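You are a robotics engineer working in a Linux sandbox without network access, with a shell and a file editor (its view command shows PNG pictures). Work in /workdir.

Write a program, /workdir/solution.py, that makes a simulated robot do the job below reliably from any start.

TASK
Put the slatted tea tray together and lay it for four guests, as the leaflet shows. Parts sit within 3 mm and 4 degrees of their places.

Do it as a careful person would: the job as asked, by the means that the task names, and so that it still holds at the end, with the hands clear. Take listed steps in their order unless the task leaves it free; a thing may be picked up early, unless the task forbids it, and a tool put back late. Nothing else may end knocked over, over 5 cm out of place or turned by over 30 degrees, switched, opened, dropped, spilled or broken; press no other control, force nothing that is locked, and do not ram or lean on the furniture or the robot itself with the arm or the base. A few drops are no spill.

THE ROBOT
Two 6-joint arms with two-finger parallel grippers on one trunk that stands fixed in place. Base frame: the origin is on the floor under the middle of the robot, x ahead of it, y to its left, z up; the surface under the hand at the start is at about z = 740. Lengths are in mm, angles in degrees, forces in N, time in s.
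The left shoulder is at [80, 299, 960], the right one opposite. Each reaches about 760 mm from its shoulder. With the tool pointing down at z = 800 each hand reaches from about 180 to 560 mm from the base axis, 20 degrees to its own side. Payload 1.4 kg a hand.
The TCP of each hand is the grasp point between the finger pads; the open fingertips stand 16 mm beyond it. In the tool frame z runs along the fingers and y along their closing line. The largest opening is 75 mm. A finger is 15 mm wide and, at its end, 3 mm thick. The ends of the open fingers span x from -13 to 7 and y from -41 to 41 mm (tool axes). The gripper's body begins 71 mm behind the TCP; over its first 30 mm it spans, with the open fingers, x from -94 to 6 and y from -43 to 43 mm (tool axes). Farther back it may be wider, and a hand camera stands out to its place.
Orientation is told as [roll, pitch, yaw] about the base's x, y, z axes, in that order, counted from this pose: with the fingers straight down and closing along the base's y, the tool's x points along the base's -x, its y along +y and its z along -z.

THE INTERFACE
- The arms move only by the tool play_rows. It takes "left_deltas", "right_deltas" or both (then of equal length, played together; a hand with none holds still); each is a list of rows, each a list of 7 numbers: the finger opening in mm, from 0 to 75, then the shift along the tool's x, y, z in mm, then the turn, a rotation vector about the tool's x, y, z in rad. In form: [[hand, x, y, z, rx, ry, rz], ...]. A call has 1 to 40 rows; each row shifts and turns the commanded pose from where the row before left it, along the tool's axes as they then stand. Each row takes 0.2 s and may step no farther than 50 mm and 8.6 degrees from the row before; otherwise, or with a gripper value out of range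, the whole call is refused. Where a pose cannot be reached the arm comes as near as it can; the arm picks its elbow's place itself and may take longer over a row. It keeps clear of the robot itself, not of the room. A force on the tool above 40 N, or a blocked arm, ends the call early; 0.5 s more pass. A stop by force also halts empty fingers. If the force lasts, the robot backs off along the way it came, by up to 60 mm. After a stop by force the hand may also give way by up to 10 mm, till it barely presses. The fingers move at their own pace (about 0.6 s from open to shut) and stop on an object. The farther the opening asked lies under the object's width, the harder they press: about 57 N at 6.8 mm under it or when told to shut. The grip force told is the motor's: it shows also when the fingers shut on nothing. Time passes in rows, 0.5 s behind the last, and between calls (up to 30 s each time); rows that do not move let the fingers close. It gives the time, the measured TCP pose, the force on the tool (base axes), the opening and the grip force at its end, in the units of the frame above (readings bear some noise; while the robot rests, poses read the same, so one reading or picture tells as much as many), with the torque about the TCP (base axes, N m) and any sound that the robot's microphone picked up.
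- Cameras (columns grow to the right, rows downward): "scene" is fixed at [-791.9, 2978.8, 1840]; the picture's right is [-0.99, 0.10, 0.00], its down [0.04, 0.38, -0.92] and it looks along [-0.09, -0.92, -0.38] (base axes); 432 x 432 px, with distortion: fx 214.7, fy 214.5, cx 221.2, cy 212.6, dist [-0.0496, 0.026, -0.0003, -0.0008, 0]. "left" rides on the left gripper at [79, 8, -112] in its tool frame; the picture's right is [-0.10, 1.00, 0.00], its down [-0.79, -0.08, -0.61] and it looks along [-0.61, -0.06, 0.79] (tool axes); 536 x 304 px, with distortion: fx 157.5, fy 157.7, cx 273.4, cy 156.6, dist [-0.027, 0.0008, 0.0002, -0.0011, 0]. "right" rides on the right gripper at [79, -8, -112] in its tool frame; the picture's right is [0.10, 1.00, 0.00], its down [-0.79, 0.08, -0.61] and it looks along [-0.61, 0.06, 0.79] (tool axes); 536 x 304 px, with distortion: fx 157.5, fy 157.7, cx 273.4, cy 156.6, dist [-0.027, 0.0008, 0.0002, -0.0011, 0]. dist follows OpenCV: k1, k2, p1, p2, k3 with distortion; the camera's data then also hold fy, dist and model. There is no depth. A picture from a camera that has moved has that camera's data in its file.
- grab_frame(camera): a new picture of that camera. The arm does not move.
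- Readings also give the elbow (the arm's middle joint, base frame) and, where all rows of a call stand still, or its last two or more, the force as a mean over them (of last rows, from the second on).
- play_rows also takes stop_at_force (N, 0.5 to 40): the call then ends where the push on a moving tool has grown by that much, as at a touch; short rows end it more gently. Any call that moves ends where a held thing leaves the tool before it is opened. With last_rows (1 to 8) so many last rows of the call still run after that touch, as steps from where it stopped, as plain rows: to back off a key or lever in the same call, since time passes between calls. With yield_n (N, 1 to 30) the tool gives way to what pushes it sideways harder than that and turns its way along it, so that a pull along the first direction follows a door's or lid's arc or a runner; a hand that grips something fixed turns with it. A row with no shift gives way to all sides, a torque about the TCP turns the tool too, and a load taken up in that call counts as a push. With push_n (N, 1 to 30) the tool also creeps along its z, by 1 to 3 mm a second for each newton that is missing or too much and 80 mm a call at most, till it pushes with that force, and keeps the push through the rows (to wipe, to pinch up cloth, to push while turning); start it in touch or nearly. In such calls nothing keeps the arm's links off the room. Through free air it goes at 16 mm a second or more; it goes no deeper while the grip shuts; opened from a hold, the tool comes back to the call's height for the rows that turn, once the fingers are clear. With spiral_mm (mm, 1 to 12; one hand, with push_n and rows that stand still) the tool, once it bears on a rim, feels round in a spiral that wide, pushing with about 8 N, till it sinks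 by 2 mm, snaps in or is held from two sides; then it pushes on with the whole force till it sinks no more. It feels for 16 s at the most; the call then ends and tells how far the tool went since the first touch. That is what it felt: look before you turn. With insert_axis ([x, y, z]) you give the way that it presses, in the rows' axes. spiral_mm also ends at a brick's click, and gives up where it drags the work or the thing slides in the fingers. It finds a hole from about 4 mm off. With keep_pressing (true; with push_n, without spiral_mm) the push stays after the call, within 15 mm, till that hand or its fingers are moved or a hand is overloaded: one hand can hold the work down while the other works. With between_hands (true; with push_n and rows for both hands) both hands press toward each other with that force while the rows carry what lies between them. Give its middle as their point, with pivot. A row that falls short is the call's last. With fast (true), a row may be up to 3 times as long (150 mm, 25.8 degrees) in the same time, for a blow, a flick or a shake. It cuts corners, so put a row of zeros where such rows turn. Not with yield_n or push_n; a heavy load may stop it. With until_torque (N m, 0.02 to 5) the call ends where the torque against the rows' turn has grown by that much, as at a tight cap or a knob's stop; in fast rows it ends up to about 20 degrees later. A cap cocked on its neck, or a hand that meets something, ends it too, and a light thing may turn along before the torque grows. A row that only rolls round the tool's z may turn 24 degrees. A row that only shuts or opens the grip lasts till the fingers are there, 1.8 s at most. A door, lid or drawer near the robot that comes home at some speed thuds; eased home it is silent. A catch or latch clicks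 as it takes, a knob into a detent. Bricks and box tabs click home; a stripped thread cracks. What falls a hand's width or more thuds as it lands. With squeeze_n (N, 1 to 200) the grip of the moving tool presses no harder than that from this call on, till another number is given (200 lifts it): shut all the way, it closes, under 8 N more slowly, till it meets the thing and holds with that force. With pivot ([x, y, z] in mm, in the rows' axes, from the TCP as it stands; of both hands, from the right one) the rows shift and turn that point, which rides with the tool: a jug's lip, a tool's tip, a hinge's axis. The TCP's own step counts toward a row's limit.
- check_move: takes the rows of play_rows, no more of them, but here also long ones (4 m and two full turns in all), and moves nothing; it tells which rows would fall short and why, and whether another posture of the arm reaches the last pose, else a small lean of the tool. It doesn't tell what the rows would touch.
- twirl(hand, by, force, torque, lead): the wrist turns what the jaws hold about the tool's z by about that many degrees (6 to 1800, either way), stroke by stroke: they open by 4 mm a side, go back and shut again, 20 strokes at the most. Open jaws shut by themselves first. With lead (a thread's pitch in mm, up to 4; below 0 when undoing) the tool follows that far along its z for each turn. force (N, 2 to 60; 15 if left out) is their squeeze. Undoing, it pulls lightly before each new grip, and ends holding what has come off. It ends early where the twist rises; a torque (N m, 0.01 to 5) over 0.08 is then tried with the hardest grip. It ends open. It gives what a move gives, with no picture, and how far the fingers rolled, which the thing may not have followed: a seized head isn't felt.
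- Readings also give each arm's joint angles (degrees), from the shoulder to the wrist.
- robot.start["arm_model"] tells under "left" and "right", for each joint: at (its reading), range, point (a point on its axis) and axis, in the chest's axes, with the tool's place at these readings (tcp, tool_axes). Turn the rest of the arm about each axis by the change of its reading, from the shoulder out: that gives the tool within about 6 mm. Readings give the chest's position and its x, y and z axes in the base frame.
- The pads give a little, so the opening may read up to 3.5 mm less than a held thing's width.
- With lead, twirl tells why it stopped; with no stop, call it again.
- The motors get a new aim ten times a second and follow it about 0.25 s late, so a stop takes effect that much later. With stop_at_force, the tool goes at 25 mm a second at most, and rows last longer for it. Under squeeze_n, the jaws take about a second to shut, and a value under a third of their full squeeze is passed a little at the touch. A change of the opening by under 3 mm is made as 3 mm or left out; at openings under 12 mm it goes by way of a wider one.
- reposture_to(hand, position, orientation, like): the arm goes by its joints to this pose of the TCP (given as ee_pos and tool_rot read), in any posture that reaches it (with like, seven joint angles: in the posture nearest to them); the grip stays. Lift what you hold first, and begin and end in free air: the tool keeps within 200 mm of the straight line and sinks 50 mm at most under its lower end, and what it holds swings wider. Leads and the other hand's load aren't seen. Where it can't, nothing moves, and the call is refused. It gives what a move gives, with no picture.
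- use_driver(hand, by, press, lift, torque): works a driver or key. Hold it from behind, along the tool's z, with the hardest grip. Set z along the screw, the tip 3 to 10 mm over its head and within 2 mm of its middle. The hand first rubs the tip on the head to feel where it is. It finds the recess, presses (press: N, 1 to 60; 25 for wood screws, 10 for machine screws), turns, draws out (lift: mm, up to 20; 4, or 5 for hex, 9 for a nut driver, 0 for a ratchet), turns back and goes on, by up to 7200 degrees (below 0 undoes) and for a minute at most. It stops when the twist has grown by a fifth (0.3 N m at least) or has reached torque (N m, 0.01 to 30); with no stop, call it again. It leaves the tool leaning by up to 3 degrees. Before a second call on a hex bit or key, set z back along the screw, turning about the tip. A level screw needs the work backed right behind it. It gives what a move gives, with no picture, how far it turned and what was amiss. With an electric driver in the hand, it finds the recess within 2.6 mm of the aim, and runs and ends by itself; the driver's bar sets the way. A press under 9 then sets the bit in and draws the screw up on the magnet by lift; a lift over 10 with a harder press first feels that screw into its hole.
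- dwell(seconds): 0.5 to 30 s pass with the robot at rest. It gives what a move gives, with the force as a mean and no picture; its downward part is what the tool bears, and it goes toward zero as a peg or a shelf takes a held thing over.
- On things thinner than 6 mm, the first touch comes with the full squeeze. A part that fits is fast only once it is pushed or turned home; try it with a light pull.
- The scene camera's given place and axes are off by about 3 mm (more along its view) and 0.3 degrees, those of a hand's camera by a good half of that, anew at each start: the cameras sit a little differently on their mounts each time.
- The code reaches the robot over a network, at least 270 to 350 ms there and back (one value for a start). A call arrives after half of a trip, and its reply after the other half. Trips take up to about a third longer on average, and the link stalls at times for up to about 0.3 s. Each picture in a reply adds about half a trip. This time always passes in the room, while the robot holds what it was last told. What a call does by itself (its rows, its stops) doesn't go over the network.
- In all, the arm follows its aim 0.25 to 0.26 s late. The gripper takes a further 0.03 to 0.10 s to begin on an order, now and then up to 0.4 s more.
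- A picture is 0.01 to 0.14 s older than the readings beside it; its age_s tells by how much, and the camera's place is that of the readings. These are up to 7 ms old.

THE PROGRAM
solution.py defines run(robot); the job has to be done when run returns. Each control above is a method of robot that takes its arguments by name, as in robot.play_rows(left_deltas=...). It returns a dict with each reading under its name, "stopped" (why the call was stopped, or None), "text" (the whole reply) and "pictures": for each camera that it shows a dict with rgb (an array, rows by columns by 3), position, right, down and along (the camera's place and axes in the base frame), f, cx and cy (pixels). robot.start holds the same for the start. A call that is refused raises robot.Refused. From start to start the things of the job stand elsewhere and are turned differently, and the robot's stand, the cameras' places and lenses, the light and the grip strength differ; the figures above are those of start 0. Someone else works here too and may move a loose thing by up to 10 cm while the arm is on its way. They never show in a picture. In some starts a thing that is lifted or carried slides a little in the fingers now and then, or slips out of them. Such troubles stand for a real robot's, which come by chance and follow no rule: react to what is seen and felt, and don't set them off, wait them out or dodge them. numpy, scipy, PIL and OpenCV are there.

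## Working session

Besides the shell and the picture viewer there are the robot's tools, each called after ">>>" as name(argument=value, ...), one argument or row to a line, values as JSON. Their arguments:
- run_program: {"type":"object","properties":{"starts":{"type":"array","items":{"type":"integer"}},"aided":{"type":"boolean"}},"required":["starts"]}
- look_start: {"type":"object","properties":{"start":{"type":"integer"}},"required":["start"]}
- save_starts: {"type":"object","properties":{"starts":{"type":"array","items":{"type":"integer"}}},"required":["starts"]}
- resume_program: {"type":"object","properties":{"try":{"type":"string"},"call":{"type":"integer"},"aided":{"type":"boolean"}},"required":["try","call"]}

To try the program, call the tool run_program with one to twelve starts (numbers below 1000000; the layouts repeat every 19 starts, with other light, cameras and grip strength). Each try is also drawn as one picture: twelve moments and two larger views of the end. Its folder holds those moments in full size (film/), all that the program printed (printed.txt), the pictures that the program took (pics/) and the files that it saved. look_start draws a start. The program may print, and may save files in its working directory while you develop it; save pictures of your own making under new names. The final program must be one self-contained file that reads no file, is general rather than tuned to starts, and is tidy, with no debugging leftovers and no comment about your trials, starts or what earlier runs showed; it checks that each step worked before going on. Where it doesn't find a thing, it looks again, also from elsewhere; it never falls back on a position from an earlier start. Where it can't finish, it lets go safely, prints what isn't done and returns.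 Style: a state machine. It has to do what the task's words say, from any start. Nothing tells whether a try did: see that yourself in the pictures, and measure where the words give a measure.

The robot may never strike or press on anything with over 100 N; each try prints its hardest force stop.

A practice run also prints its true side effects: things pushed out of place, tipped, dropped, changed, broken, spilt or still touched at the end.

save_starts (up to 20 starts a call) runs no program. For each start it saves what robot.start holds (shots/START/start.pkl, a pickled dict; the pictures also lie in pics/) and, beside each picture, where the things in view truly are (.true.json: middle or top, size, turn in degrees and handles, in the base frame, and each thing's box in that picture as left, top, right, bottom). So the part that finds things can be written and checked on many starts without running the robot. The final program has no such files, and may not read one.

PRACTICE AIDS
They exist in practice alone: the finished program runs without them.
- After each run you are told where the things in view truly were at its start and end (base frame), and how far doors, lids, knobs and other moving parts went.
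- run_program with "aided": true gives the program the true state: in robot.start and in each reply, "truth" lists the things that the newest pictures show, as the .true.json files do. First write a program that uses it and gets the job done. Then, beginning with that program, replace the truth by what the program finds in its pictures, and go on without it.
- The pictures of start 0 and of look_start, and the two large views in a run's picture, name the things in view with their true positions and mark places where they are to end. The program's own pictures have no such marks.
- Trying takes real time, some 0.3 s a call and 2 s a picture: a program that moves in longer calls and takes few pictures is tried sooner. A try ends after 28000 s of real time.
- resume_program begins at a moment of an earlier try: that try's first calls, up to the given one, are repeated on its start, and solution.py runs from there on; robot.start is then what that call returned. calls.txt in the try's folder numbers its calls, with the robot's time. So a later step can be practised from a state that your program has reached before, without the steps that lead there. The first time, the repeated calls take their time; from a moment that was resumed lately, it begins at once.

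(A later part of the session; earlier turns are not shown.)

View /workdir/v/b.png

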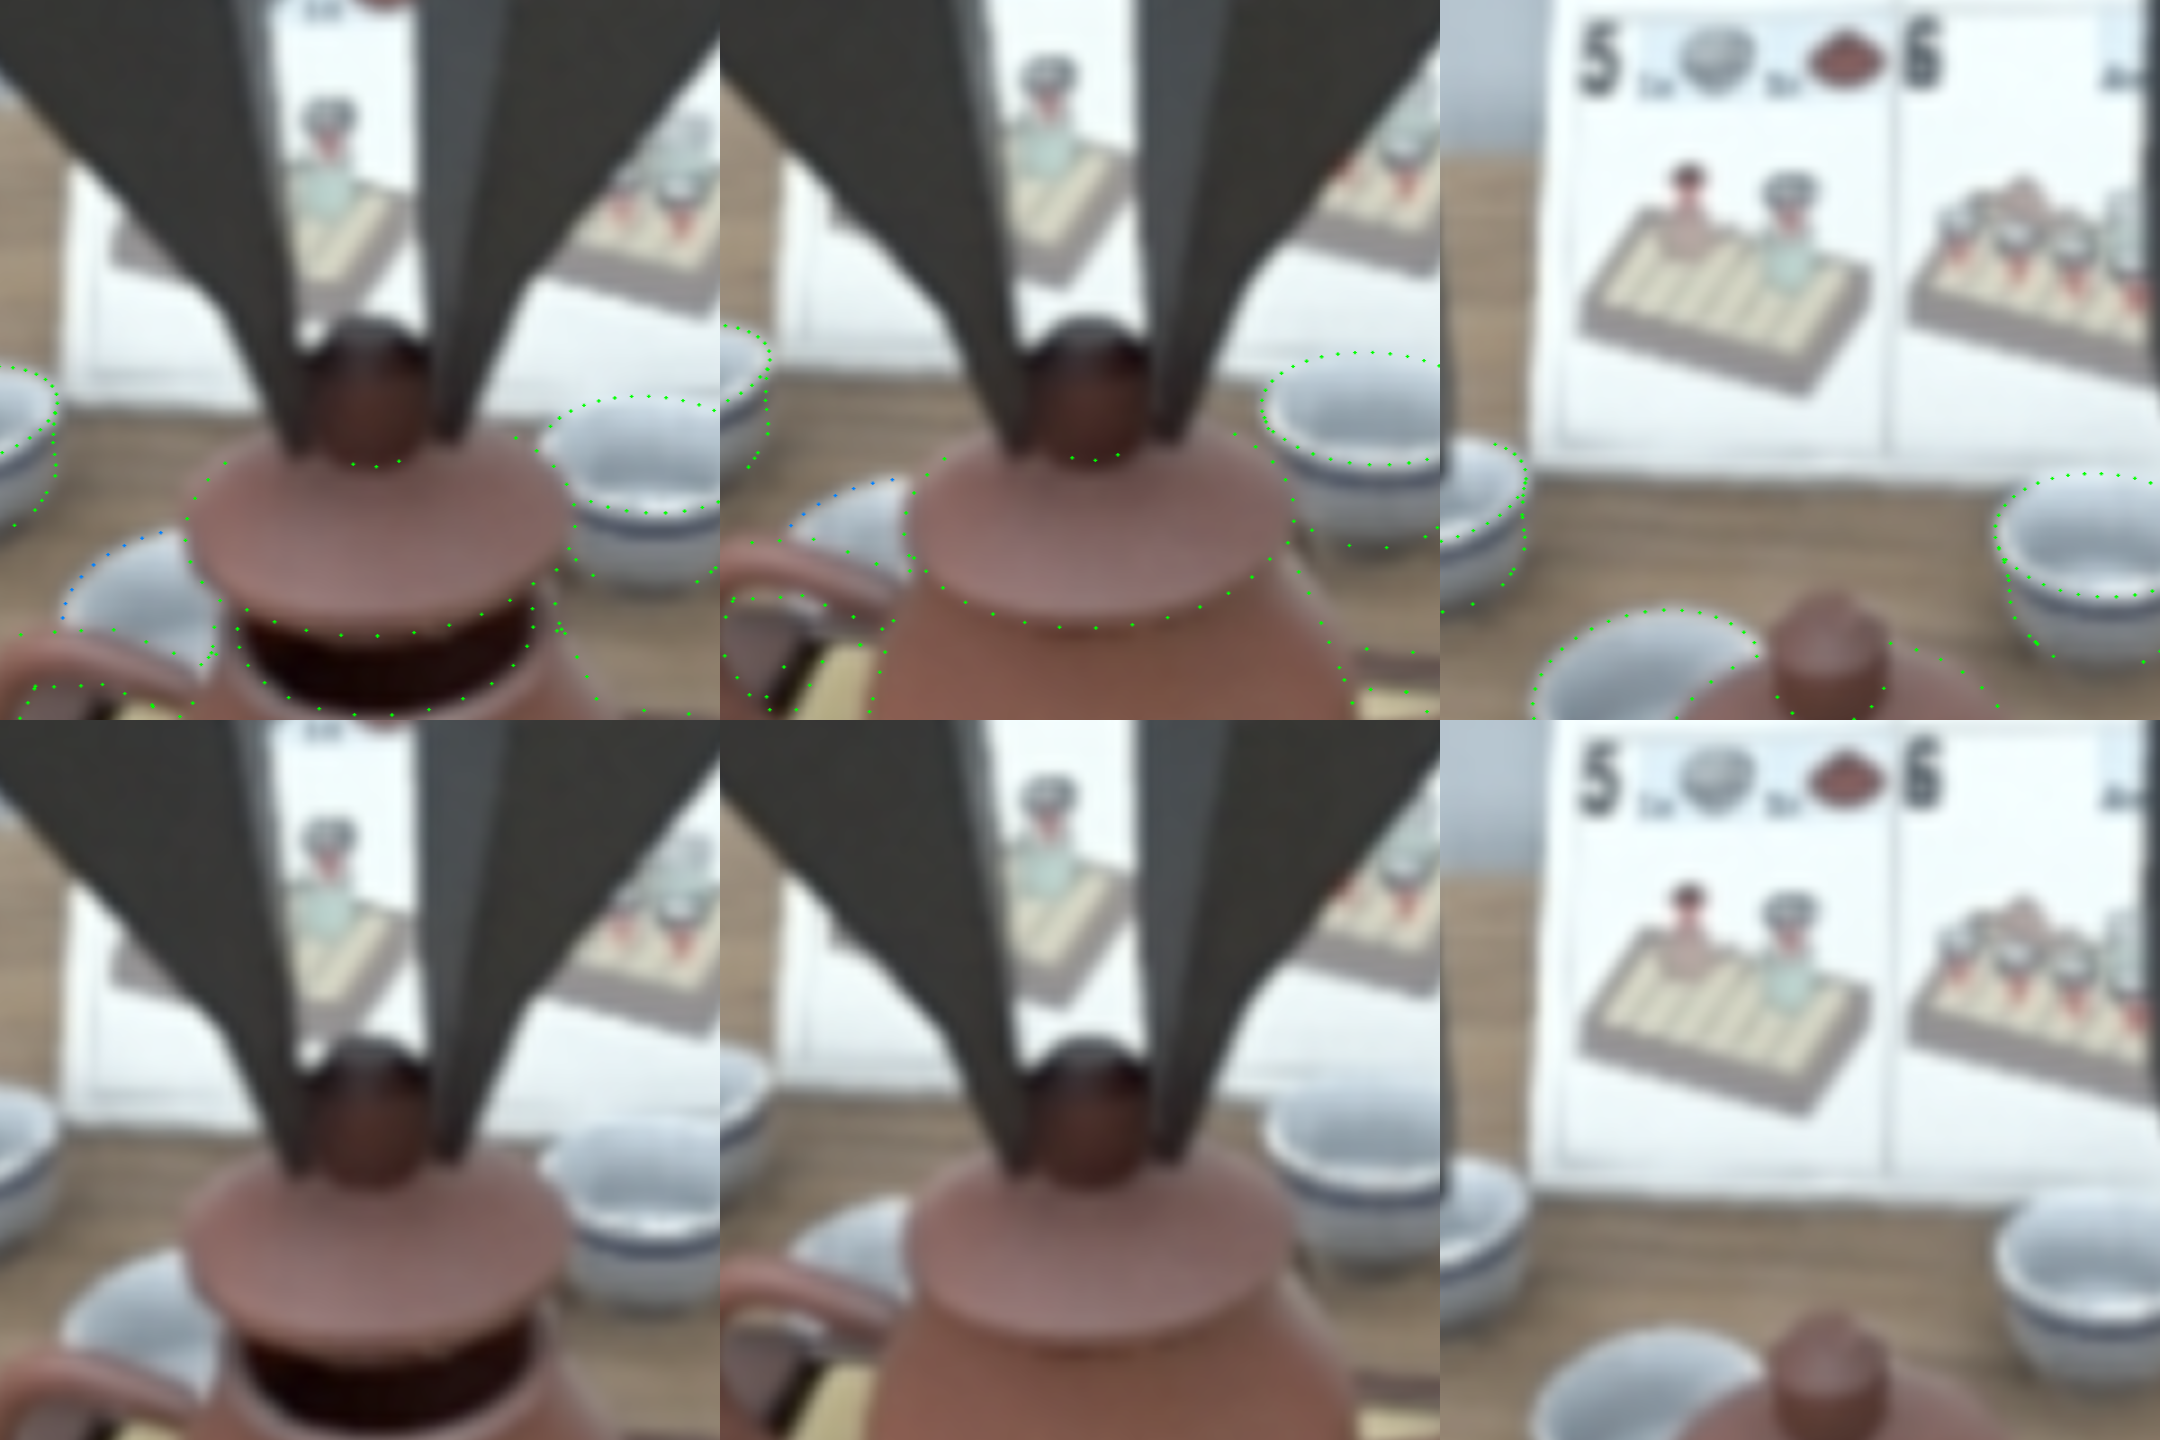

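>>> run_program(
  starts=[198,199,200,201,202,203,204,205,206,207,208,213],
  aided=true,
)

```text
start 198: the program ran to its end; ended at 921 s after 623 calls; force stops 0; side effects: none; picture: runs/033_start198/film.png
truly, at the start (base frame, mm): drip pan middle [329.0, 597.0, 752.0], turned 1.0 degrees; slat middle [231.0, 119.0, 746.0], turned 0.0 degrees; slat middle [283.0, 89.0, 746.0], turned 5.0 degrees; slat middle [364.0, 77.0, 746.0], turned 0.0 degrees; slat middle [427.0, 107.0, 746.0], turned -1.0 degrees; slat middle [475.0, 91.0, 746.0], turned 1.0 degrees; slat middle [547.0, 105.0, 746.0], turned 6.0 degrees; clay teapot middle [332.0, 766.0, 768.0], turned -119.0 degrees; clay teapot lid middle [237.0, 779.0, 754.0], turned -17.0 degrees; tea pitcher middle [670.0, 72.0, 773.0], turned -50.0 degrees; tea sieve middle [406.0, -79.0, 753.0], turned 113.0 degrees; tasting cup middle [545.0, 522.0, 756.0], turned 87.0 degrees; tasting cup middle [484.0, 413.0, 756.0], turned 126.0 degrees; tasting cup middle [529.0, 314.0, 756.0], turned 58.0 degrees; tasting cup middle [480.0, 236.0, 756.0], turned -92.0 degrees; tea tray frame middle [320.0, 350.0, 764.0], turned -90.0 degrees
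truly, at the end (base frame, mm): drip pan middle [321.0, 350.0, 760.0], turned 90.0 degrees; slat middle [320.0, 370.0, 782.0], turned 90.0 degrees; slat middle [321.0, 410.0, 782.0], turned 90.0 degrees; slat middle [319.0, 450.0, 782.0], turned 90.0 degrees; slat middle [320.0, 330.0, 782.0], turned 90.0 degrees; slat middle [321.0, 290.0, 782.0], turned 90.0 degrees; slat middle [321.0, 250.0, 782.0], turned 90.0 degrees; clay teapot middle [355.0, 409.0, 816.0], turned -90.0 degrees; clay teapot lid middle [355.0, 411.0, 851.0], turned 104.0 degrees; tea pitcher middle [356.0, 291.0, 821.0], turned 91.0 degrees; tea sieve middle [357.0, 291.0, 853.0], turned -88.0 degrees; tasting cup middle [273.0, 256.0, 804.0], turned 102.0 degrees; tasting cup middle [273.0, 444.0, 804.0], turned 92.0 degrees; tasting cup middle [273.0, 319.0, 804.0], turned 76.0 degrees; tasting cup middle [272.0, 380.0, 804.0], turned -26.0 degrees; tea tray frame middle [320.0, 350.0, 764.0], turned -90.0 degrees
SUMMARY troubles 0 states 137 [] undone []

start 199: the program ran to its end; ended at 1194 s after 812 calls; force stops 0; side effects: none; picture: runs/033_start199/film.png
truly, at the start (base frame, mm): drip pan middle [416.0, 614.0, 752.0], turned -5.0 degrees; slat middle [332.0, 116.0, 746.0], turned -9.0 degrees; slat middle [394.0, 86.0, 746.0], turned 1.0 degrees; slat middle [449.0, 118.0, 746.0], turned -4.0 degrees; slat middle [512.0, 88.0, 746.0], turned 5.0 degrees; slat middle [571.0, 105.0, 746.0], turned -2.0 degrees; slat middle [654.0, 59.0, 746.0], turned -10.0 degrees; clay teapot middle [535.0, 779.0, 768.0], turned 47.0 degrees; clay teapot lid middle [369.0, 786.0, 754.0], turned 151.0 degrees; tea pitcher middle [382.0, -199.0, 773.0], turned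 -89.0 degrees; tea sieve middle [354.0, -56.0, 753.0], turned 117.0 degrees; tasting cup middle [618.0, 531.0, 756.0], turned 151.0 degrees; tasting cup middle [556.0, 438.0, 756.0], turned -106.0 degrees; tasting cup middle [665.0, 318.0, 756.0], turned -96.0 degrees; tasting cup middle [590.0, 350.0, 756.0], turned -89.0 degrees; tea tray frame middle [420.0, 350.0, 764.0], turned -90.0 degrees
truly, at the end (base frame, mm): drip pan middle [420.0, 352.0, 760.0], turned 90.0 degrees; slat middle [419.0, 451.0, 782.0], turned 90.0 degrees; slat middle [421.0, 371.0, 782.0], turned 90.0 degrees; slat middle [421.0, 412.0, 782.0], turned 90.0 degrees; slat middle [420.0, 332.0, 782.0], turned 90.0 degrees; slat middle [419.0, 292.0, 782.0], turned -90.0 degrees; slat middle [421.0, 252.0, 782.0], turned 90.0 degrees; clay teapot middle [455.0, 410.0, 816.0], turned -90.0 degrees; clay teapot lid middle [454.0, 411.0, 851.0], turned 143.0 degrees; tea pitcher middle [456.0, 290.0, 821.0], turned 90.0 degrees; tea sieve middle [457.0, 290.0, 853.0], turned -24.0 degrees; tasting cup middle [375.0, 258.0, 804.0], turned 171.0 degrees; tasting cup middle [374.0, 382.0, 804.0], turned -36.0 degrees; tasting cup middle [374.0, 320.0, 804.0], turned -147.0 degrees; tasting cup middle [372.0, 444.0, 804.0], turned 152.0 degrees; tea tray frame middle [420.0, 351.0, 764.0], turned -90.0 degrees
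SUMMARY troubles 0 states 175 [('sieve', 2), ('cup 1', 2)] undone []

start 200: the program ran to its end; ended at 987 s after 637 calls; force stops 0; side effects: none; picture: runs/033_start200/film.png
truly, at the start (base frame, mm): drip pan middle [309.0, 593.0, 752.0], turned 0.0 degrees; slat middle [209.0, 95.0, 746.0], turned 1.0 degrees; slat middle [301.0, 73.0, 746.0], turned -5.0 degrees; slat middle [365.0, 78.0, 746.0], turned -178.0 degrees; slat middle [415.0, 99.0, 746.0], turned 0.0 degrees; slat middle [485.0, 68.0, 746.0], turned -3.0 degrees; slat middle [635.0, 34.0, 746.0], turned 47.0 degrees; clay teapot middle [459.0, 770.0, 768.0], turned 161.0 degrees; clay teapot lid middle [258.0, 765.0, 754.0], turned 132.0 degrees; tea pitcher middle [271.0, -118.0, 773.0], turned 70.0 degrees; tea sieve middle [396.0, -80.0, 753.0], turned -72.0 degrees; tasting cup middle [539.0, 538.0, 756.0], turned -109.0 degrees; tasting cup middle [529.0, 421.0, 756.0], turned -55.0 degrees; tasting cup middle [451.0, 331.0, 756.0], turned -94.0 degrees; tasting cup middle [528.0, 318.0, 756.0], turned 116.0 degrees; tea tray frame middle [320.0, 350.0, 764.0], turned -90.0 degrees
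truly, at the end (base frame, mm): drip pan middle [319.0, 350.0, 760.0], turned 90.0 degrees; slat middle [319.0, 251.0, 782.0], turned 90.0 degrees; slat middle [319.0, 450.0, 782.0], turned 90.0 degrees; slat middle [319.0, 371.0, 782.0], turned -90.0 degrees; slat middle [321.0, 331.0, 782.0], turned 90.0 degrees; slat middle [321.0, 410.0, 782.0], turned 90.0 degrees; slat middle [320.0, 291.0, 782.0], turned 90.0 degrees; clay teapot middle [355.0, 408.0, 816.0], turned -90.0 degrees; clay teapot lid middle [354.0, 410.0, 851.0], turned 179.0 degrees; tea pitcher middle [355.0, 290.0, 821.0], turned 91.0 degrees; tea sieve middle [354.0, 290.0, 853.0], turned 70.0 degrees; tasting cup middle [272.0, 258.0, 804.0], turned 22.0 degrees; tasting cup middle [273.0, 442.0, 804.0], turned -94.0 degrees; tasting cup middle [272.0, 319.0, 804.0], turned -7.0 degrees; tasting cup middle [272.0, 381.0, 804.0], turned 166.0 degrees; tea tray frame middle [320.0, 350.0, 764.0], turned -90.0 degrees
SUMMARY troubles 0 states 150 [] undone []

start 201: the program ran to its end; ended at 939 s after 625 calls; force stops 0; side effects: none; picture: runs/033_start201/film.png
truly, at the start (base frame, mm): drip pan middle [361.0, -9.0, 752.0], turned 1.0 degrees; slat middle [233.0, -534.0, 746.0], turned -1.0 degrees; slat middle [299.0, -519.0, 746.0], turned 2.0 degrees; slat middle [359.0, -507.0, 746.0], turned -5.0 degrees; slat middle [414.0, -531.0, 746.0], turned -1.0 degrees; slat middle [470.0, -535.0, 746.0], turned 5.0 degrees; slat middle [544.0, -501.0, 746.0], turned -4.0 degrees; clay teapot middle [456.0, 217.0, 768.0], turned -73.0 degrees; clay teapot lid middle [298.0, 162.0, 754.0], turned -74.0 degrees; tea pitcher middle [401.0, -684.0, 773.0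], turned 139.0 degrees; tea sieve middle [302.0, -736.0, 753.0], turned -25.0 degrees; tasting cup middle [529.0, -97.0, 756.0], turned 149.0 degrees; tasting cup middle [473.0, -281.0, 756.0], turned 136.0 degrees; tasting cup middle [517.0, -362.0, 756.0], turned -6.0 degrees; tea tray frame middle [320.0, -250.0, 764.0], turned -90.0 degrees
truly, at the end (base frame, mm): drip pan middle [319.0, -249.0, 760.0], turned 90.0 degrees; slat middle [320.0, -309.0, 782.0], turned 90.0 degrees; slat middle [319.0, -150.0, 782.0], turned 90.0 degrees; slat middle [319.0, -190.0, 782.0], turned 90.0 degrees; slat middle [321.0, -229.0, 782.0], turned 90.0 degrees; slat middle [320.0, -270.0, 782.0], turned 90.0 degrees; slat middle [321.0, -349.0, 782.0], turned 90.0 degrees; clay teapot middle [354.0, -190.0, 816.0], turned -90.0 degrees; tea pitcher middle [355.0, -309.0, 821.0], turned 90.0 degrees; tea sieve middle [356.0, -310.0, 853.0], turned -75.0 degrees; tasting cup middle [272.0, -343.0, 804.0], turned -83.0 degrees; tasting cup middle [272.0, -281.0, 804.0], turned -68.0 degrees; tasting cup middle [273.0, -219.0, 804.0], turned -163.0 degrees; tasting cup middle [272.0, -157.0, 804.0], turned 165.0 degrees; tea tray frame middle [320.0, -249.0, 764.0], turned -90.0 degrees
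SUMMARY troubles 0 states 126 [] undone []

start 202: the program ran to its end; ended at 1152 s after 783 calls; force stops 0; side effects: none; picture: runs/033_start202/film.png
truly, at the start (base frame, mm): drip pan middle [322.0, 605.0, 752.0], turned -3.0 degrees; slat middle [223.0, 81.0, 746.0], turned -2.0 degrees; slat middle [289.0, 61.0, 746.0], turned -5.0 degrees; slat middle [359.0, 77.0, 746.0], turned -6.0 degrees; slat middle [416.0, 115.0, 746.0], turned -2.0 degrees; slat middle [475.0, 91.0, 746.0], turned 1.0 degrees; slat middle [621.0, 97.0, 746.0], turned -77.0 degrees; clay teapot middle [407.0, 774.0, 768.0], turned 155.0 degrees; clay teapot lid middle [300.0, 735.0, 754.0], turned -104.0 degrees; tea pitcher middle [342.0, -135.0, 773.0], turned 150.0 degrees; tea sieve middle [599.0, -5.0, 753.0], turned 88.0 degrees; tasting cup middle [551.0, 534.0, 756.0], turned 33.0 degrees; tasting cup middle [464.0, 448.0, 756.0], turned -72.0 degrees; tasting cup middle [475.0, 298.0, 756.0], turned 150.0 degrees; tasting cup middle [555.0, 272.0, 756.0], turned -16.0 degrees; tea tray frame middle [320.0, 350.0, 764.0], turned -90.0 degrees
truly, at the end (base frame, mm): drip pan middle [320.0, 352.0, 760.0], turned 90.0 degrees; slat middle [320.0, 291.0, 782.0], turned 90.0 degrees; slat middle [319.0, 451.0, 782.0], turned 90.0 degrees; slat middle [319.0, 411.0, 782.0], turned 90.0 degrees; slat middle [321.0, 371.0, 782.0], turned 90.0 degrees; slat middle [321.0, 331.0, 782.0], turned 90.0 degrees; slat middle [320.0, 251.0, 782.0], turned -90.0 degrees; clay teapot middle [354.0, 410.0, 816.0], turned -89.0 degrees; clay teapot lid middle [354.0, 413.0, 851.0], turned 80.0 degrees; tea pitcher middle [355.0, 291.0, 821.0],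 turned 91.0 degrees; tea sieve middle [356.0, 290.0, 853.0], turned 76.0 degrees; tasting cup middle [273.0, 257.0, 804.0], turned 161.0 degrees; tasting cup middle [272.0, 382.0, 804.0], turned 25.0 degrees; tasting cup middle [272.0, 444.0, 804.0], turned 168.0 degrees; tasting cup middle [273.0, 319.0, 804.0], turned -68.0 degrees; tea tray frame middle [320.0, 351.0, 764.0], turned -90.0 degrees
SUMMARY troubles 0 states 159 [('cup 4', 2)] undone []

start 203: the program ran to its end; ended at 961 s after 641 calls; force stops 0; side effects: none; picture: runs/033_start203/film.png
truly, at the start (base frame, mm): drip pan middle [328.0, 12.0, 752.0], turned -3.0 degrees; slat middle [220.0, -518.0, 746.0], turned -6.0 degrees; slat middle [288.0, -524.0, 746.0], turned -4.0 degrees; slat middle [348.0, -491.0, 746.0], turned -2.0 degrees; slat middle [409.0, -482.0, 746.0], turned 9.0 degrees; slat middle [492.0, -503.0, 746.0], turned -10.0 degrees; slat middle [602.0, -597.0, 746.0], turned 5.0 degrees; clay teapot middle [505.0, 196.0, 768.0], turned -100.0 degrees; clay teapot lid middle [242.0, 150.0, 754.0], turned 149.0 degrees; tea pitcher middle [392.0, -652.0, 773.0], turned -101.0 degrees; tea sieve middle [343.0, -745.0, 753.0], turned -56.0 degrees; tasting cup middle [491.0, -167.0, 756.0], turned -80.0 degrees; tasting cup middle [540.0, -31.0, 756.0], turned -86.0 degrees; tasting cup middle [505.0, -373.0, 756.0], turned -15.0 degrees; tasting cup middle [483.0, -260.0, 756.0], turned 31.0 degrees; tea tray frame middle [320.0, -250.0, 764.0], turned -90.0 degrees
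truly, at the end (base frame, mm): drip pan middle [320.0, -249.0, 760.0], turned 90.0 degrees; slat middle [319.0, -149.0, 782.0], turned 90.0 degrees; slat middle [320.0, -189.0, 782.0], turned 90.0 degrees; slat middle [321.0, -229.0, 782.0], turned 90.0 degrees; slat middle [321.0, -269.0, 782.0], turned 90.0 degrees; slat middle [320.0, -308.0, 782.0], turned 90.0 degrees; slat middle [320.0, -348.0, 782.0], turned 90.0 degrees; clay teapot middle [355.0, -191.0, 816.0], turned -90.0 degrees; clay teapot lid middle [355.0, -189.0, 851.0], turned 91.0 degrees; tea pitcher middle [355.0, -309.0, 821.0], turned 90.0 degrees; tea sieve middle [355.0, -308.0, 853.0], turned 25.0 degrees; tasting cup middle [272.0, -280.0, 804.0], turned -59.0 degrees; tasting cup middle [274.0, -343.0, 804.0], turned -36.0 degrees; tasting cup middle [272.0, -156.0, 804.0], turned -34.0 degrees; tasting cup middle [273.0, -218.0, 804.0], turned 92.0 degrees; tea tray frame middle [320.0, -249.0, 764.0], turned -90.0 degrees
SUMMARY troubles 0 states 135 [] undone []

start 204: the program ran to its end; ended at 1276 s after 779 calls; force stops 0; side effects: none; picture: runs/033_start204/film.png
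truly, at the start (base frame, mm): drip pan middle [387.0, 640.0, 752.0], turned 6.0 degrees; slat middle [262.0, 65.0, 746.0], turned -1.0 degrees; slat middle [347.0, 84.0, 746.0], turned 7.0 degrees; slat middle [407.0, 71.0, 746.0], turned 2.0 degrees; slat middle [457.0, 74.0, 746.0], turned 1.0 degrees; slat middle [590.0, 176.0, 746.0], turned 4.0 degrees; slat middle [672.0, 21.0, 746.0], turned 65.0 degrees; clay teapot middle [318.0, 802.0, 768.0], turned -173.0 degrees; clay teapot lid middle [579.0, 779.0, 754.0], turned 101.0 degrees; tea pitcher middle [509.0, -69.0, 773.0], turned -110.0 degrees; tea sieve middle [355.0, -92.0, 753.0], turned -160.0 degrees; tasting cup middle [532.0, 453.0, 756.0], turned -165.0 degrees; tasting cup middle [570.0, 564.0, 756.0], turned -4.0 degrees; tasting cup middle [524.0, 339.0, 756.0], turned 107.0 degrees; tasting cup middle [510.0, 200.0, 756.0], turned 7.0 degrees; tea tray frame middle [370.0, 350.0, 764.0], turned -90.0 degrees
truly, at the end (base frame, mm): clay teapot middle [373.0, 689.0, 768.0], turned 38.0 degrees; tea pitcher middle [405.0, 289.0, 821.0], turned 89.0 degrees; tea tray frame middle [370.0, 350.0, 764.0], turned -90.0 degrees; jasmine middle [425.0, -690.0, 758.0], turned -65.0 degrees; oolong middle [355.0, -775.0, 758.0], turned -90.0 degrees
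SUMMARY troubles 1 states 161 [('teapot', 0), ('sieve', 0), ('lid', 0), ('cup 1', 0), ('cup 2', 0), ('cup 3', 0), ('cup 4', 0)] undone ['teapot', 'sieve', 'lid', 'cup 1', 'cup 2', 'cup 3', 'cup 4']

start 205: the program ran to its end; ended at 1116 s after 799 calls; force stops 0; side effects: none; picture: runs/033_start205/film.png
truly, at the start (base frame, mm): drip pan middle [373.0, 626.0, 752.0], turned -3.0 degrees; slat middle [286.0, 114.0, 746.0], turned 8.0 degrees; slat middle [352.0, 89.0, 746.0], turned 0.0 degrees; slat middle [412.0, 102.0, 746.0], turned -3.0 degrees; slat middle [470.0, 107.0, 746.0], turned 5.0 degrees; slat middle [526.0, 82.0, 746.0], turned 3.0 degrees; slat middle [662.0, 7.0, 746.0], turned -128.0 degrees; clay teapot middle [376.0, 779.0, 768.0], turned -42.0 degrees; clay teapot lid middle [633.0, 619.0, 754.0], turned 2.0 degrees; tea pitcher middle [503.0, -83.0, 773.0], turned 50.0 degrees; tea sieve middle [305.0, -74.0, 753.0], turned -69.0 degrees; tasting cup middle [578.0, 542.0, 756.0], turned -98.0 degrees; tasting cup middle [502.0, 392.0, 756.0], turned -90.0 degrees; tasting cup middle [587.0, 470.0, 756.0], turned 4.0 degrees; tasting cup middle [578.0, 384.0, 756.0], turned 115.0 degrees; tea tray frame middle [370.0, 350.0, 764.0], turned -90.0 degrees
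truly, at the end (base frame, mm): drip pan middle [371.0, 350.0, 760.0], turned 90.0 degrees; slat middle [371.0, 450.0, 782.0], turned 90.0 degrees; slat middle [370.0, 410.0, 782.0], turned 90.0 degrees; slat middle [371.0, 370.0, 782.0], turned 90.0 degrees; slat middle [371.0, 330.0, 782.0], turned 90.0 degrees; slat middle [370.0, 290.0, 782.0], turned 90.0 degrees; slat middle [371.0, 250.0, 782.0], turned -90.0 degrees; clay teapot middle [406.0, 410.0, 816.0], turned -90.0 degrees; clay teapot lid middle [407.0, 411.0, 851.0], turned -83.0 degrees; tea pitcher middle [406.0, 290.0, 821.0], turned 91.0 degrees; tea sieve middle [406.0, 288.0, 853.0], turned -56.0 degrees; tasting cup middle [325.0, 257.0, 804.0], turned -102.0 degrees; tasting cup middle [322.0, 443.0, 804.0], turned -48.0 degrees; tasting cup middle [323.0, 319.0, 804.0], turned -84.0 degrees; tasting cup middle [322.0, 380.0, 804.0], turned -119.0 degrees; tea tray frame middle [370.0, 350.0, 764.0], turned -90.0 degrees
SUMMARY troubles 0 states 153 [] undone []

start 206: the program ran to its end; ended at 1043 s after 684 calls; force stops 0; side effects: none; picture: runs/033_start206/film.png
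truly, at the start (base frame, mm): drip pan middle [337.0, 627.0, 752.0], turned -7.0 degrees; slat middle [228.0, 112.0, 746.0], turned -3.0 degrees; slat middle [294.0, 61.0, 746.0], turned 2.0 degrees; slat middle [355.0, 107.0, 746.0], turned 3.0 degrees; slat middle [410.0, 99.0, 746.0], turned -4.0 degrees; slat middle [471.0, 72.0, 746.0], turned -1.0 degrees; slat middle [532.0, 169.0, 746.0], turned 177.0 degrees; clay teapot middle [359.0, 851.0, 768.0], turned -50.0 degrees; clay teapot lid middle [188.0, 767.0, 754.0], turned -11.0 degrees; tea pitcher middle [310.0, -147.0, 773.0], turned 0.0 degrees; tea sieve middle [405.0, -98.0, 753.0], turned 130.0 degrees; tasting cup middle [475.0, 479.0, 756.0], turned -73.0 degrees; tasting cup middle [545.0, 401.0, 756.0], turned -13.0 degrees; tasting cup middle [526.0, 314.0, 756.0], turned 112.0 degrees; tasting cup middle [629.0, 109.0, 756.0], turned 33.0 degrees; tea tray frame middle [320.0, 350.0, 764.0], turned -90.0 degrees
truly, at the end (base frame, mm): drip pan middle [320.0, 351.0, 760.0], turned 90.0 degrees; slat middle [319.0, 251.0, 782.0], turned 90.0 degrees; slat middle [320.0, 450.0, 782.0], turned 90.0 degrees; slat middle [320.0, 411.0, 782.0], turned 90.0 degrees; slat middle [320.0, 371.0, 782.0], turned 90.0 degrees; slat middle [320.0, 331.0, 782.0], turned 90.0 degrees; slat middle [321.0, 291.0, 782.0], turned -90.0 degrees; clay teapot middle [354.0, 410.0, 816.0], turned -90.0 degrees; clay teapot lid middle [354.0, 411.0, 851.0], turned -153.0 degrees; tea pitcher middle [355.0, 290.0, 821.0], turned 89.0 degrees; tea sieve middle [355.0, 290.0, 853.0], turned 48.0 degrees; tasting cup middle [272.0, 443.0, 804.0], turned -74.0 degrees; tasting cup middle [273.0, 382.0, 804.0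], turned 165.0 degrees; tasting cup middle [273.0, 321.0, 804.0], turned 161.0 degrees; tasting cup middle [273.0, 258.0, 804.0], turned -123.0 degrees; tea tray frame middle [320.0, 351.0, 764.0], turned -90.0 degrees
SUMMARY troubles 1 states 152 [] undone []

start 207: the program ran to its end; ended at 1004 s after 643 calls; force stops 0; side effects: none; picture: runs/033_start207/film.png
truly, at the start (base frame, mm): drip pan middle [328.0, 581.0, 752.0], turned -3.0 degrees; slat middle [216.0, 45.0, 746.0], turned 3.0 degrees; slat middle [289.0, 88.0, 746.0], turned 178.0 degrees; slat middle [360.0, 77.0, 746.0], turned -3.0 degrees; slat middle [415.0, 99.0, 746.0], turned 0.0 degrees; slat middle [470.0, 87.0, 746.0], turned 5.0 degrees; slat middle [692.0, 61.0, 746.0], turned -153.0 degrees; clay teapot middle [436.0, 765.0, 768.0], turned -37.0 degrees; clay teapot lid middle [299.0, 806.0, 754.0], turned -168.0 degrees; tea pitcher middle [511.0, -106.0, 773.0], turned -67.0 degrees; tea sieve middle [292.0, -172.0, 753.0], turned -107.0 degrees; tasting cup middle [521.0, 572.0, 756.0], turned 141.0 degrees; tasting cup middle [530.0, 467.0, 756.0], turned 114.0 degrees; tasting cup middle [453.0, 448.0, 756.0], turned -110.0 degrees; tasting cup middle [470.0, 284.0, 756.0], turned -88.0 degrees; tea tray frame middle [320.0, 350.0, 764.0], turned -90.0 degrees
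truly, at the end (base frame, mm): drip pan middle [320.0, 351.0, 760.0], turned 90.0 degrees; slat middle [320.0, 291.0, 782.0], turned 90.0 degrees; slat middle [320.0, 450.0, 782.0], turned -90.0 degrees; slat middle [320.0, 410.0, 782.0], turned 90.0 degrees; slat middle [320.0, 371.0, 782.0], turned 90.0 degrees; slat middle [321.0, 330.0, 782.0], turned 90.0 degrees; slat middle [321.0, 251.0, 782.0], turned -90.0 degrees; clay teapot middle [356.0, 410.0, 816.0], turned -90.0 degrees; clay teapot lid middle [356.0, 410.0, 851.0], turned 170.0 degrees; tea pitcher middle [355.0, 290.0, 821.0], turned 91.0 degrees; tea sieve middle [354.0, 289.0, 853.0], turned -126.0 degrees; tasting cup middle [273.0, 256.0, 804.0], turned 111.0 degrees; tasting cup middle [273.0, 318.0, 804.0], turned 106.0 degrees; tasting cup middle [272.0, 442.0, 804.0], turned -48.0 degrees; tasting cup middle [272.0, 381.0, 804.0], turned -37.0 degrees; tea tray frame middle [320.0, 350.0, 764.0], turned -90.0 degrees
SUMMARY troubles 0 states 163 [('cup 2', 2)] undone []

start 208: the program ran to its end; ended at 1450 s after 962 calls; force stops 0; side effects: none; picture: runs/033_start208/film.png
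truly, at the start (base frame, mm): drip pan middle [438.0, 601.0, 752.0], turned 178.0 degrees; slat middle [316.0, 18.0, 746.0], turned 4.0 degrees; slat middle [387.0, 71.0, 746.0], turned -2.0 degrees; slat middle [451.0, 67.0, 746.0], turned 12.0 degrees; slat middle [521.0, 86.0, 746.0], turned -1.0 degrees; slat middle [601.0, 156.0, 746.0], turned -2.0 degrees; slat middle [681.0, 2.0, 746.0], turned -20.0 degrees; clay teapot middle [432.0, 872.0, 768.0], turned 176.0 degrees; clay teapot lid middle [401.0, 767.0, 754.0], turned 119.0 degrees; tea pitcher middle [373.0, -137.0, 773.0], turned -28.0 degrees; tea sieve middle [495.0, -146.0, 753.0], turned -13.0 degrees; tasting cup middle [671.0, 670.0, 756.0], turned -177.0 degrees; tasting cup middle [571.0, 397.0, 756.0], turned -86.0 degrees; tasting cup middle [555.0, 290.0, 756.0], turned 78.0 degrees; tasting cup middle [573.0, 472.0, 756.0], turned 21.0 degrees; tea tray frame middle [420.0, 350.0, 764.0], turned -90.0 degrees
truly, at the end (base frame, mm): drip pan middle [420.0, 351.0, 760.0], turned -90.0 degrees; slat middle [420.0, 450.0, 782.0], turned 90.0 degrees; slat middle [420.0, 411.0, 782.0], turned 90.0 degrees; slat middle [421.0, 371.0, 782.0], turned 90.0 degrees; slat middle [420.0, 330.0, 782.0], turned 90.0 degrees; slat middle [420.0, 291.0, 782.0], turned 90.0 degrees; slat middle [419.0, 251.0, 782.0], turned -90.0 degrees; clay teapot middle [455.0, 410.0, 816.0], turned -90.0 degrees; clay teapot lid middle [456.0, 410.0, 851.0], turned 145.0 degrees; tea pitcher middle [455.0, 290.0, 821.0], turned 92.0 degrees; tea sieve middle [455.0, 289.0, 853.0], turned -18.0 degrees; tasting cup middle [374.0, 258.0, 804.0], turned -15.0 degrees; tasting cup middle [373.0, 443.0, 804.0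], turned 52.0 degrees; tasting cup middle [373.0, 382.0, 804.0], turned -139.0 degrees; tasting cup middle [373.0, 320.0, 804.0], turned 3.0 degrees; tea tray frame middle [420.0, 350.0, 764.0], turned -90.0 degrees
SUMMARY troubles 2 states 207 [('teapot', 2), ('lid', 3)] undone []

start 213: the program ran to its end; ended at 1058 s after 669 calls; force stops 0; side effects: none; picture: runs/033_start213/film.png
truly, at the start (base frame, mm): drip pan middle [326.0, 629.0, 752.0], turned 0.0 degrees; slat middle [240.0, 166.0, 746.0], turned 2.0 degrees; slat middle [295.0, 149.0, 746.0], turned 1.0 degrees; slat middle [357.0, 135.0, 746.0], turned -6.0 degrees; slat middle [415.0, 149.0, 746.0], turned 0.0 degrees; slat middle [479.0, 146.0, 746.0], turned 2.0 degrees; slat middle [609.0, 63.0, 746.0], turned 3.0 degrees; clay teapot middle [509.0, 823.0, 768.0], turned 29.0 degrees; clay teapot lid middle [235.0, 908.0, 754.0], turned 101.0 degrees; tea pitcher middle [478.0, 0.0, 773.0], turned -39.0 degrees; tea sieve middle [365.0, -100.0, 753.0], turned 68.0 degrees; tasting cup middle [466.0, 481.0, 756.0], turned -119.0 degrees; tasting cup middle [460.0, 365.0, 756.0], turned -89.0 degrees; tasting cup middle [469.0, 283.0, 756.0], turned -87.0 degrees; tea tray frame middle [320.0, 400.0, 764.0], turned -90.0 degrees; jasmine middle [375.0, -640.0, 758.0], turned -65.0 degrees
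truly, at the end (base frame, mm): drip pan middle [321.0, 399.0, 760.0], turned 90.0 degrees; slat middle [321.0, 340.0, 782.0], turned 90.0 degrees; slat middle [321.0, 499.0, 782.0], turned 90.0 degrees; slat middle [320.0, 460.0, 782.0], turned 90.0 degrees; slat middle [320.0, 420.0, 782.0], turned 90.0 degrees; slat middle [321.0, 379.0, 782.0], turned 90.0 degrees; slat middle [321.0, 300.0, 782.0], turned -90.0 degrees; clay teapot middle [356.0, 459.0, 816.0], turned -90.0 degrees; clay teapot lid middle [356.0, 460.0, 851.0], turned 137.0 degrees; tea pitcher middle [354.0, 339.0, 821.0], turned 89.0 degrees; tea sieve middle [355.0, 340.0, 853.0], turned -132.0 degrees; tasting cup middle [274.0, 307.0, 804.0], turned 73.0 degrees; tasting cup middle [273.0, 431.0, 804.0], turned -89.0 degrees; tasting cup middle [273.0, 369.0, 804.0], turned -121.0 degrees; tasting cup middle [272.0, 492.0, 804.0], turned -118.0 degrees; tea tray frame middle [320.0, 400.0, 764.0], turned -90.0 degrees
SUMMARY troubles 1 states 166 [] undone []
```

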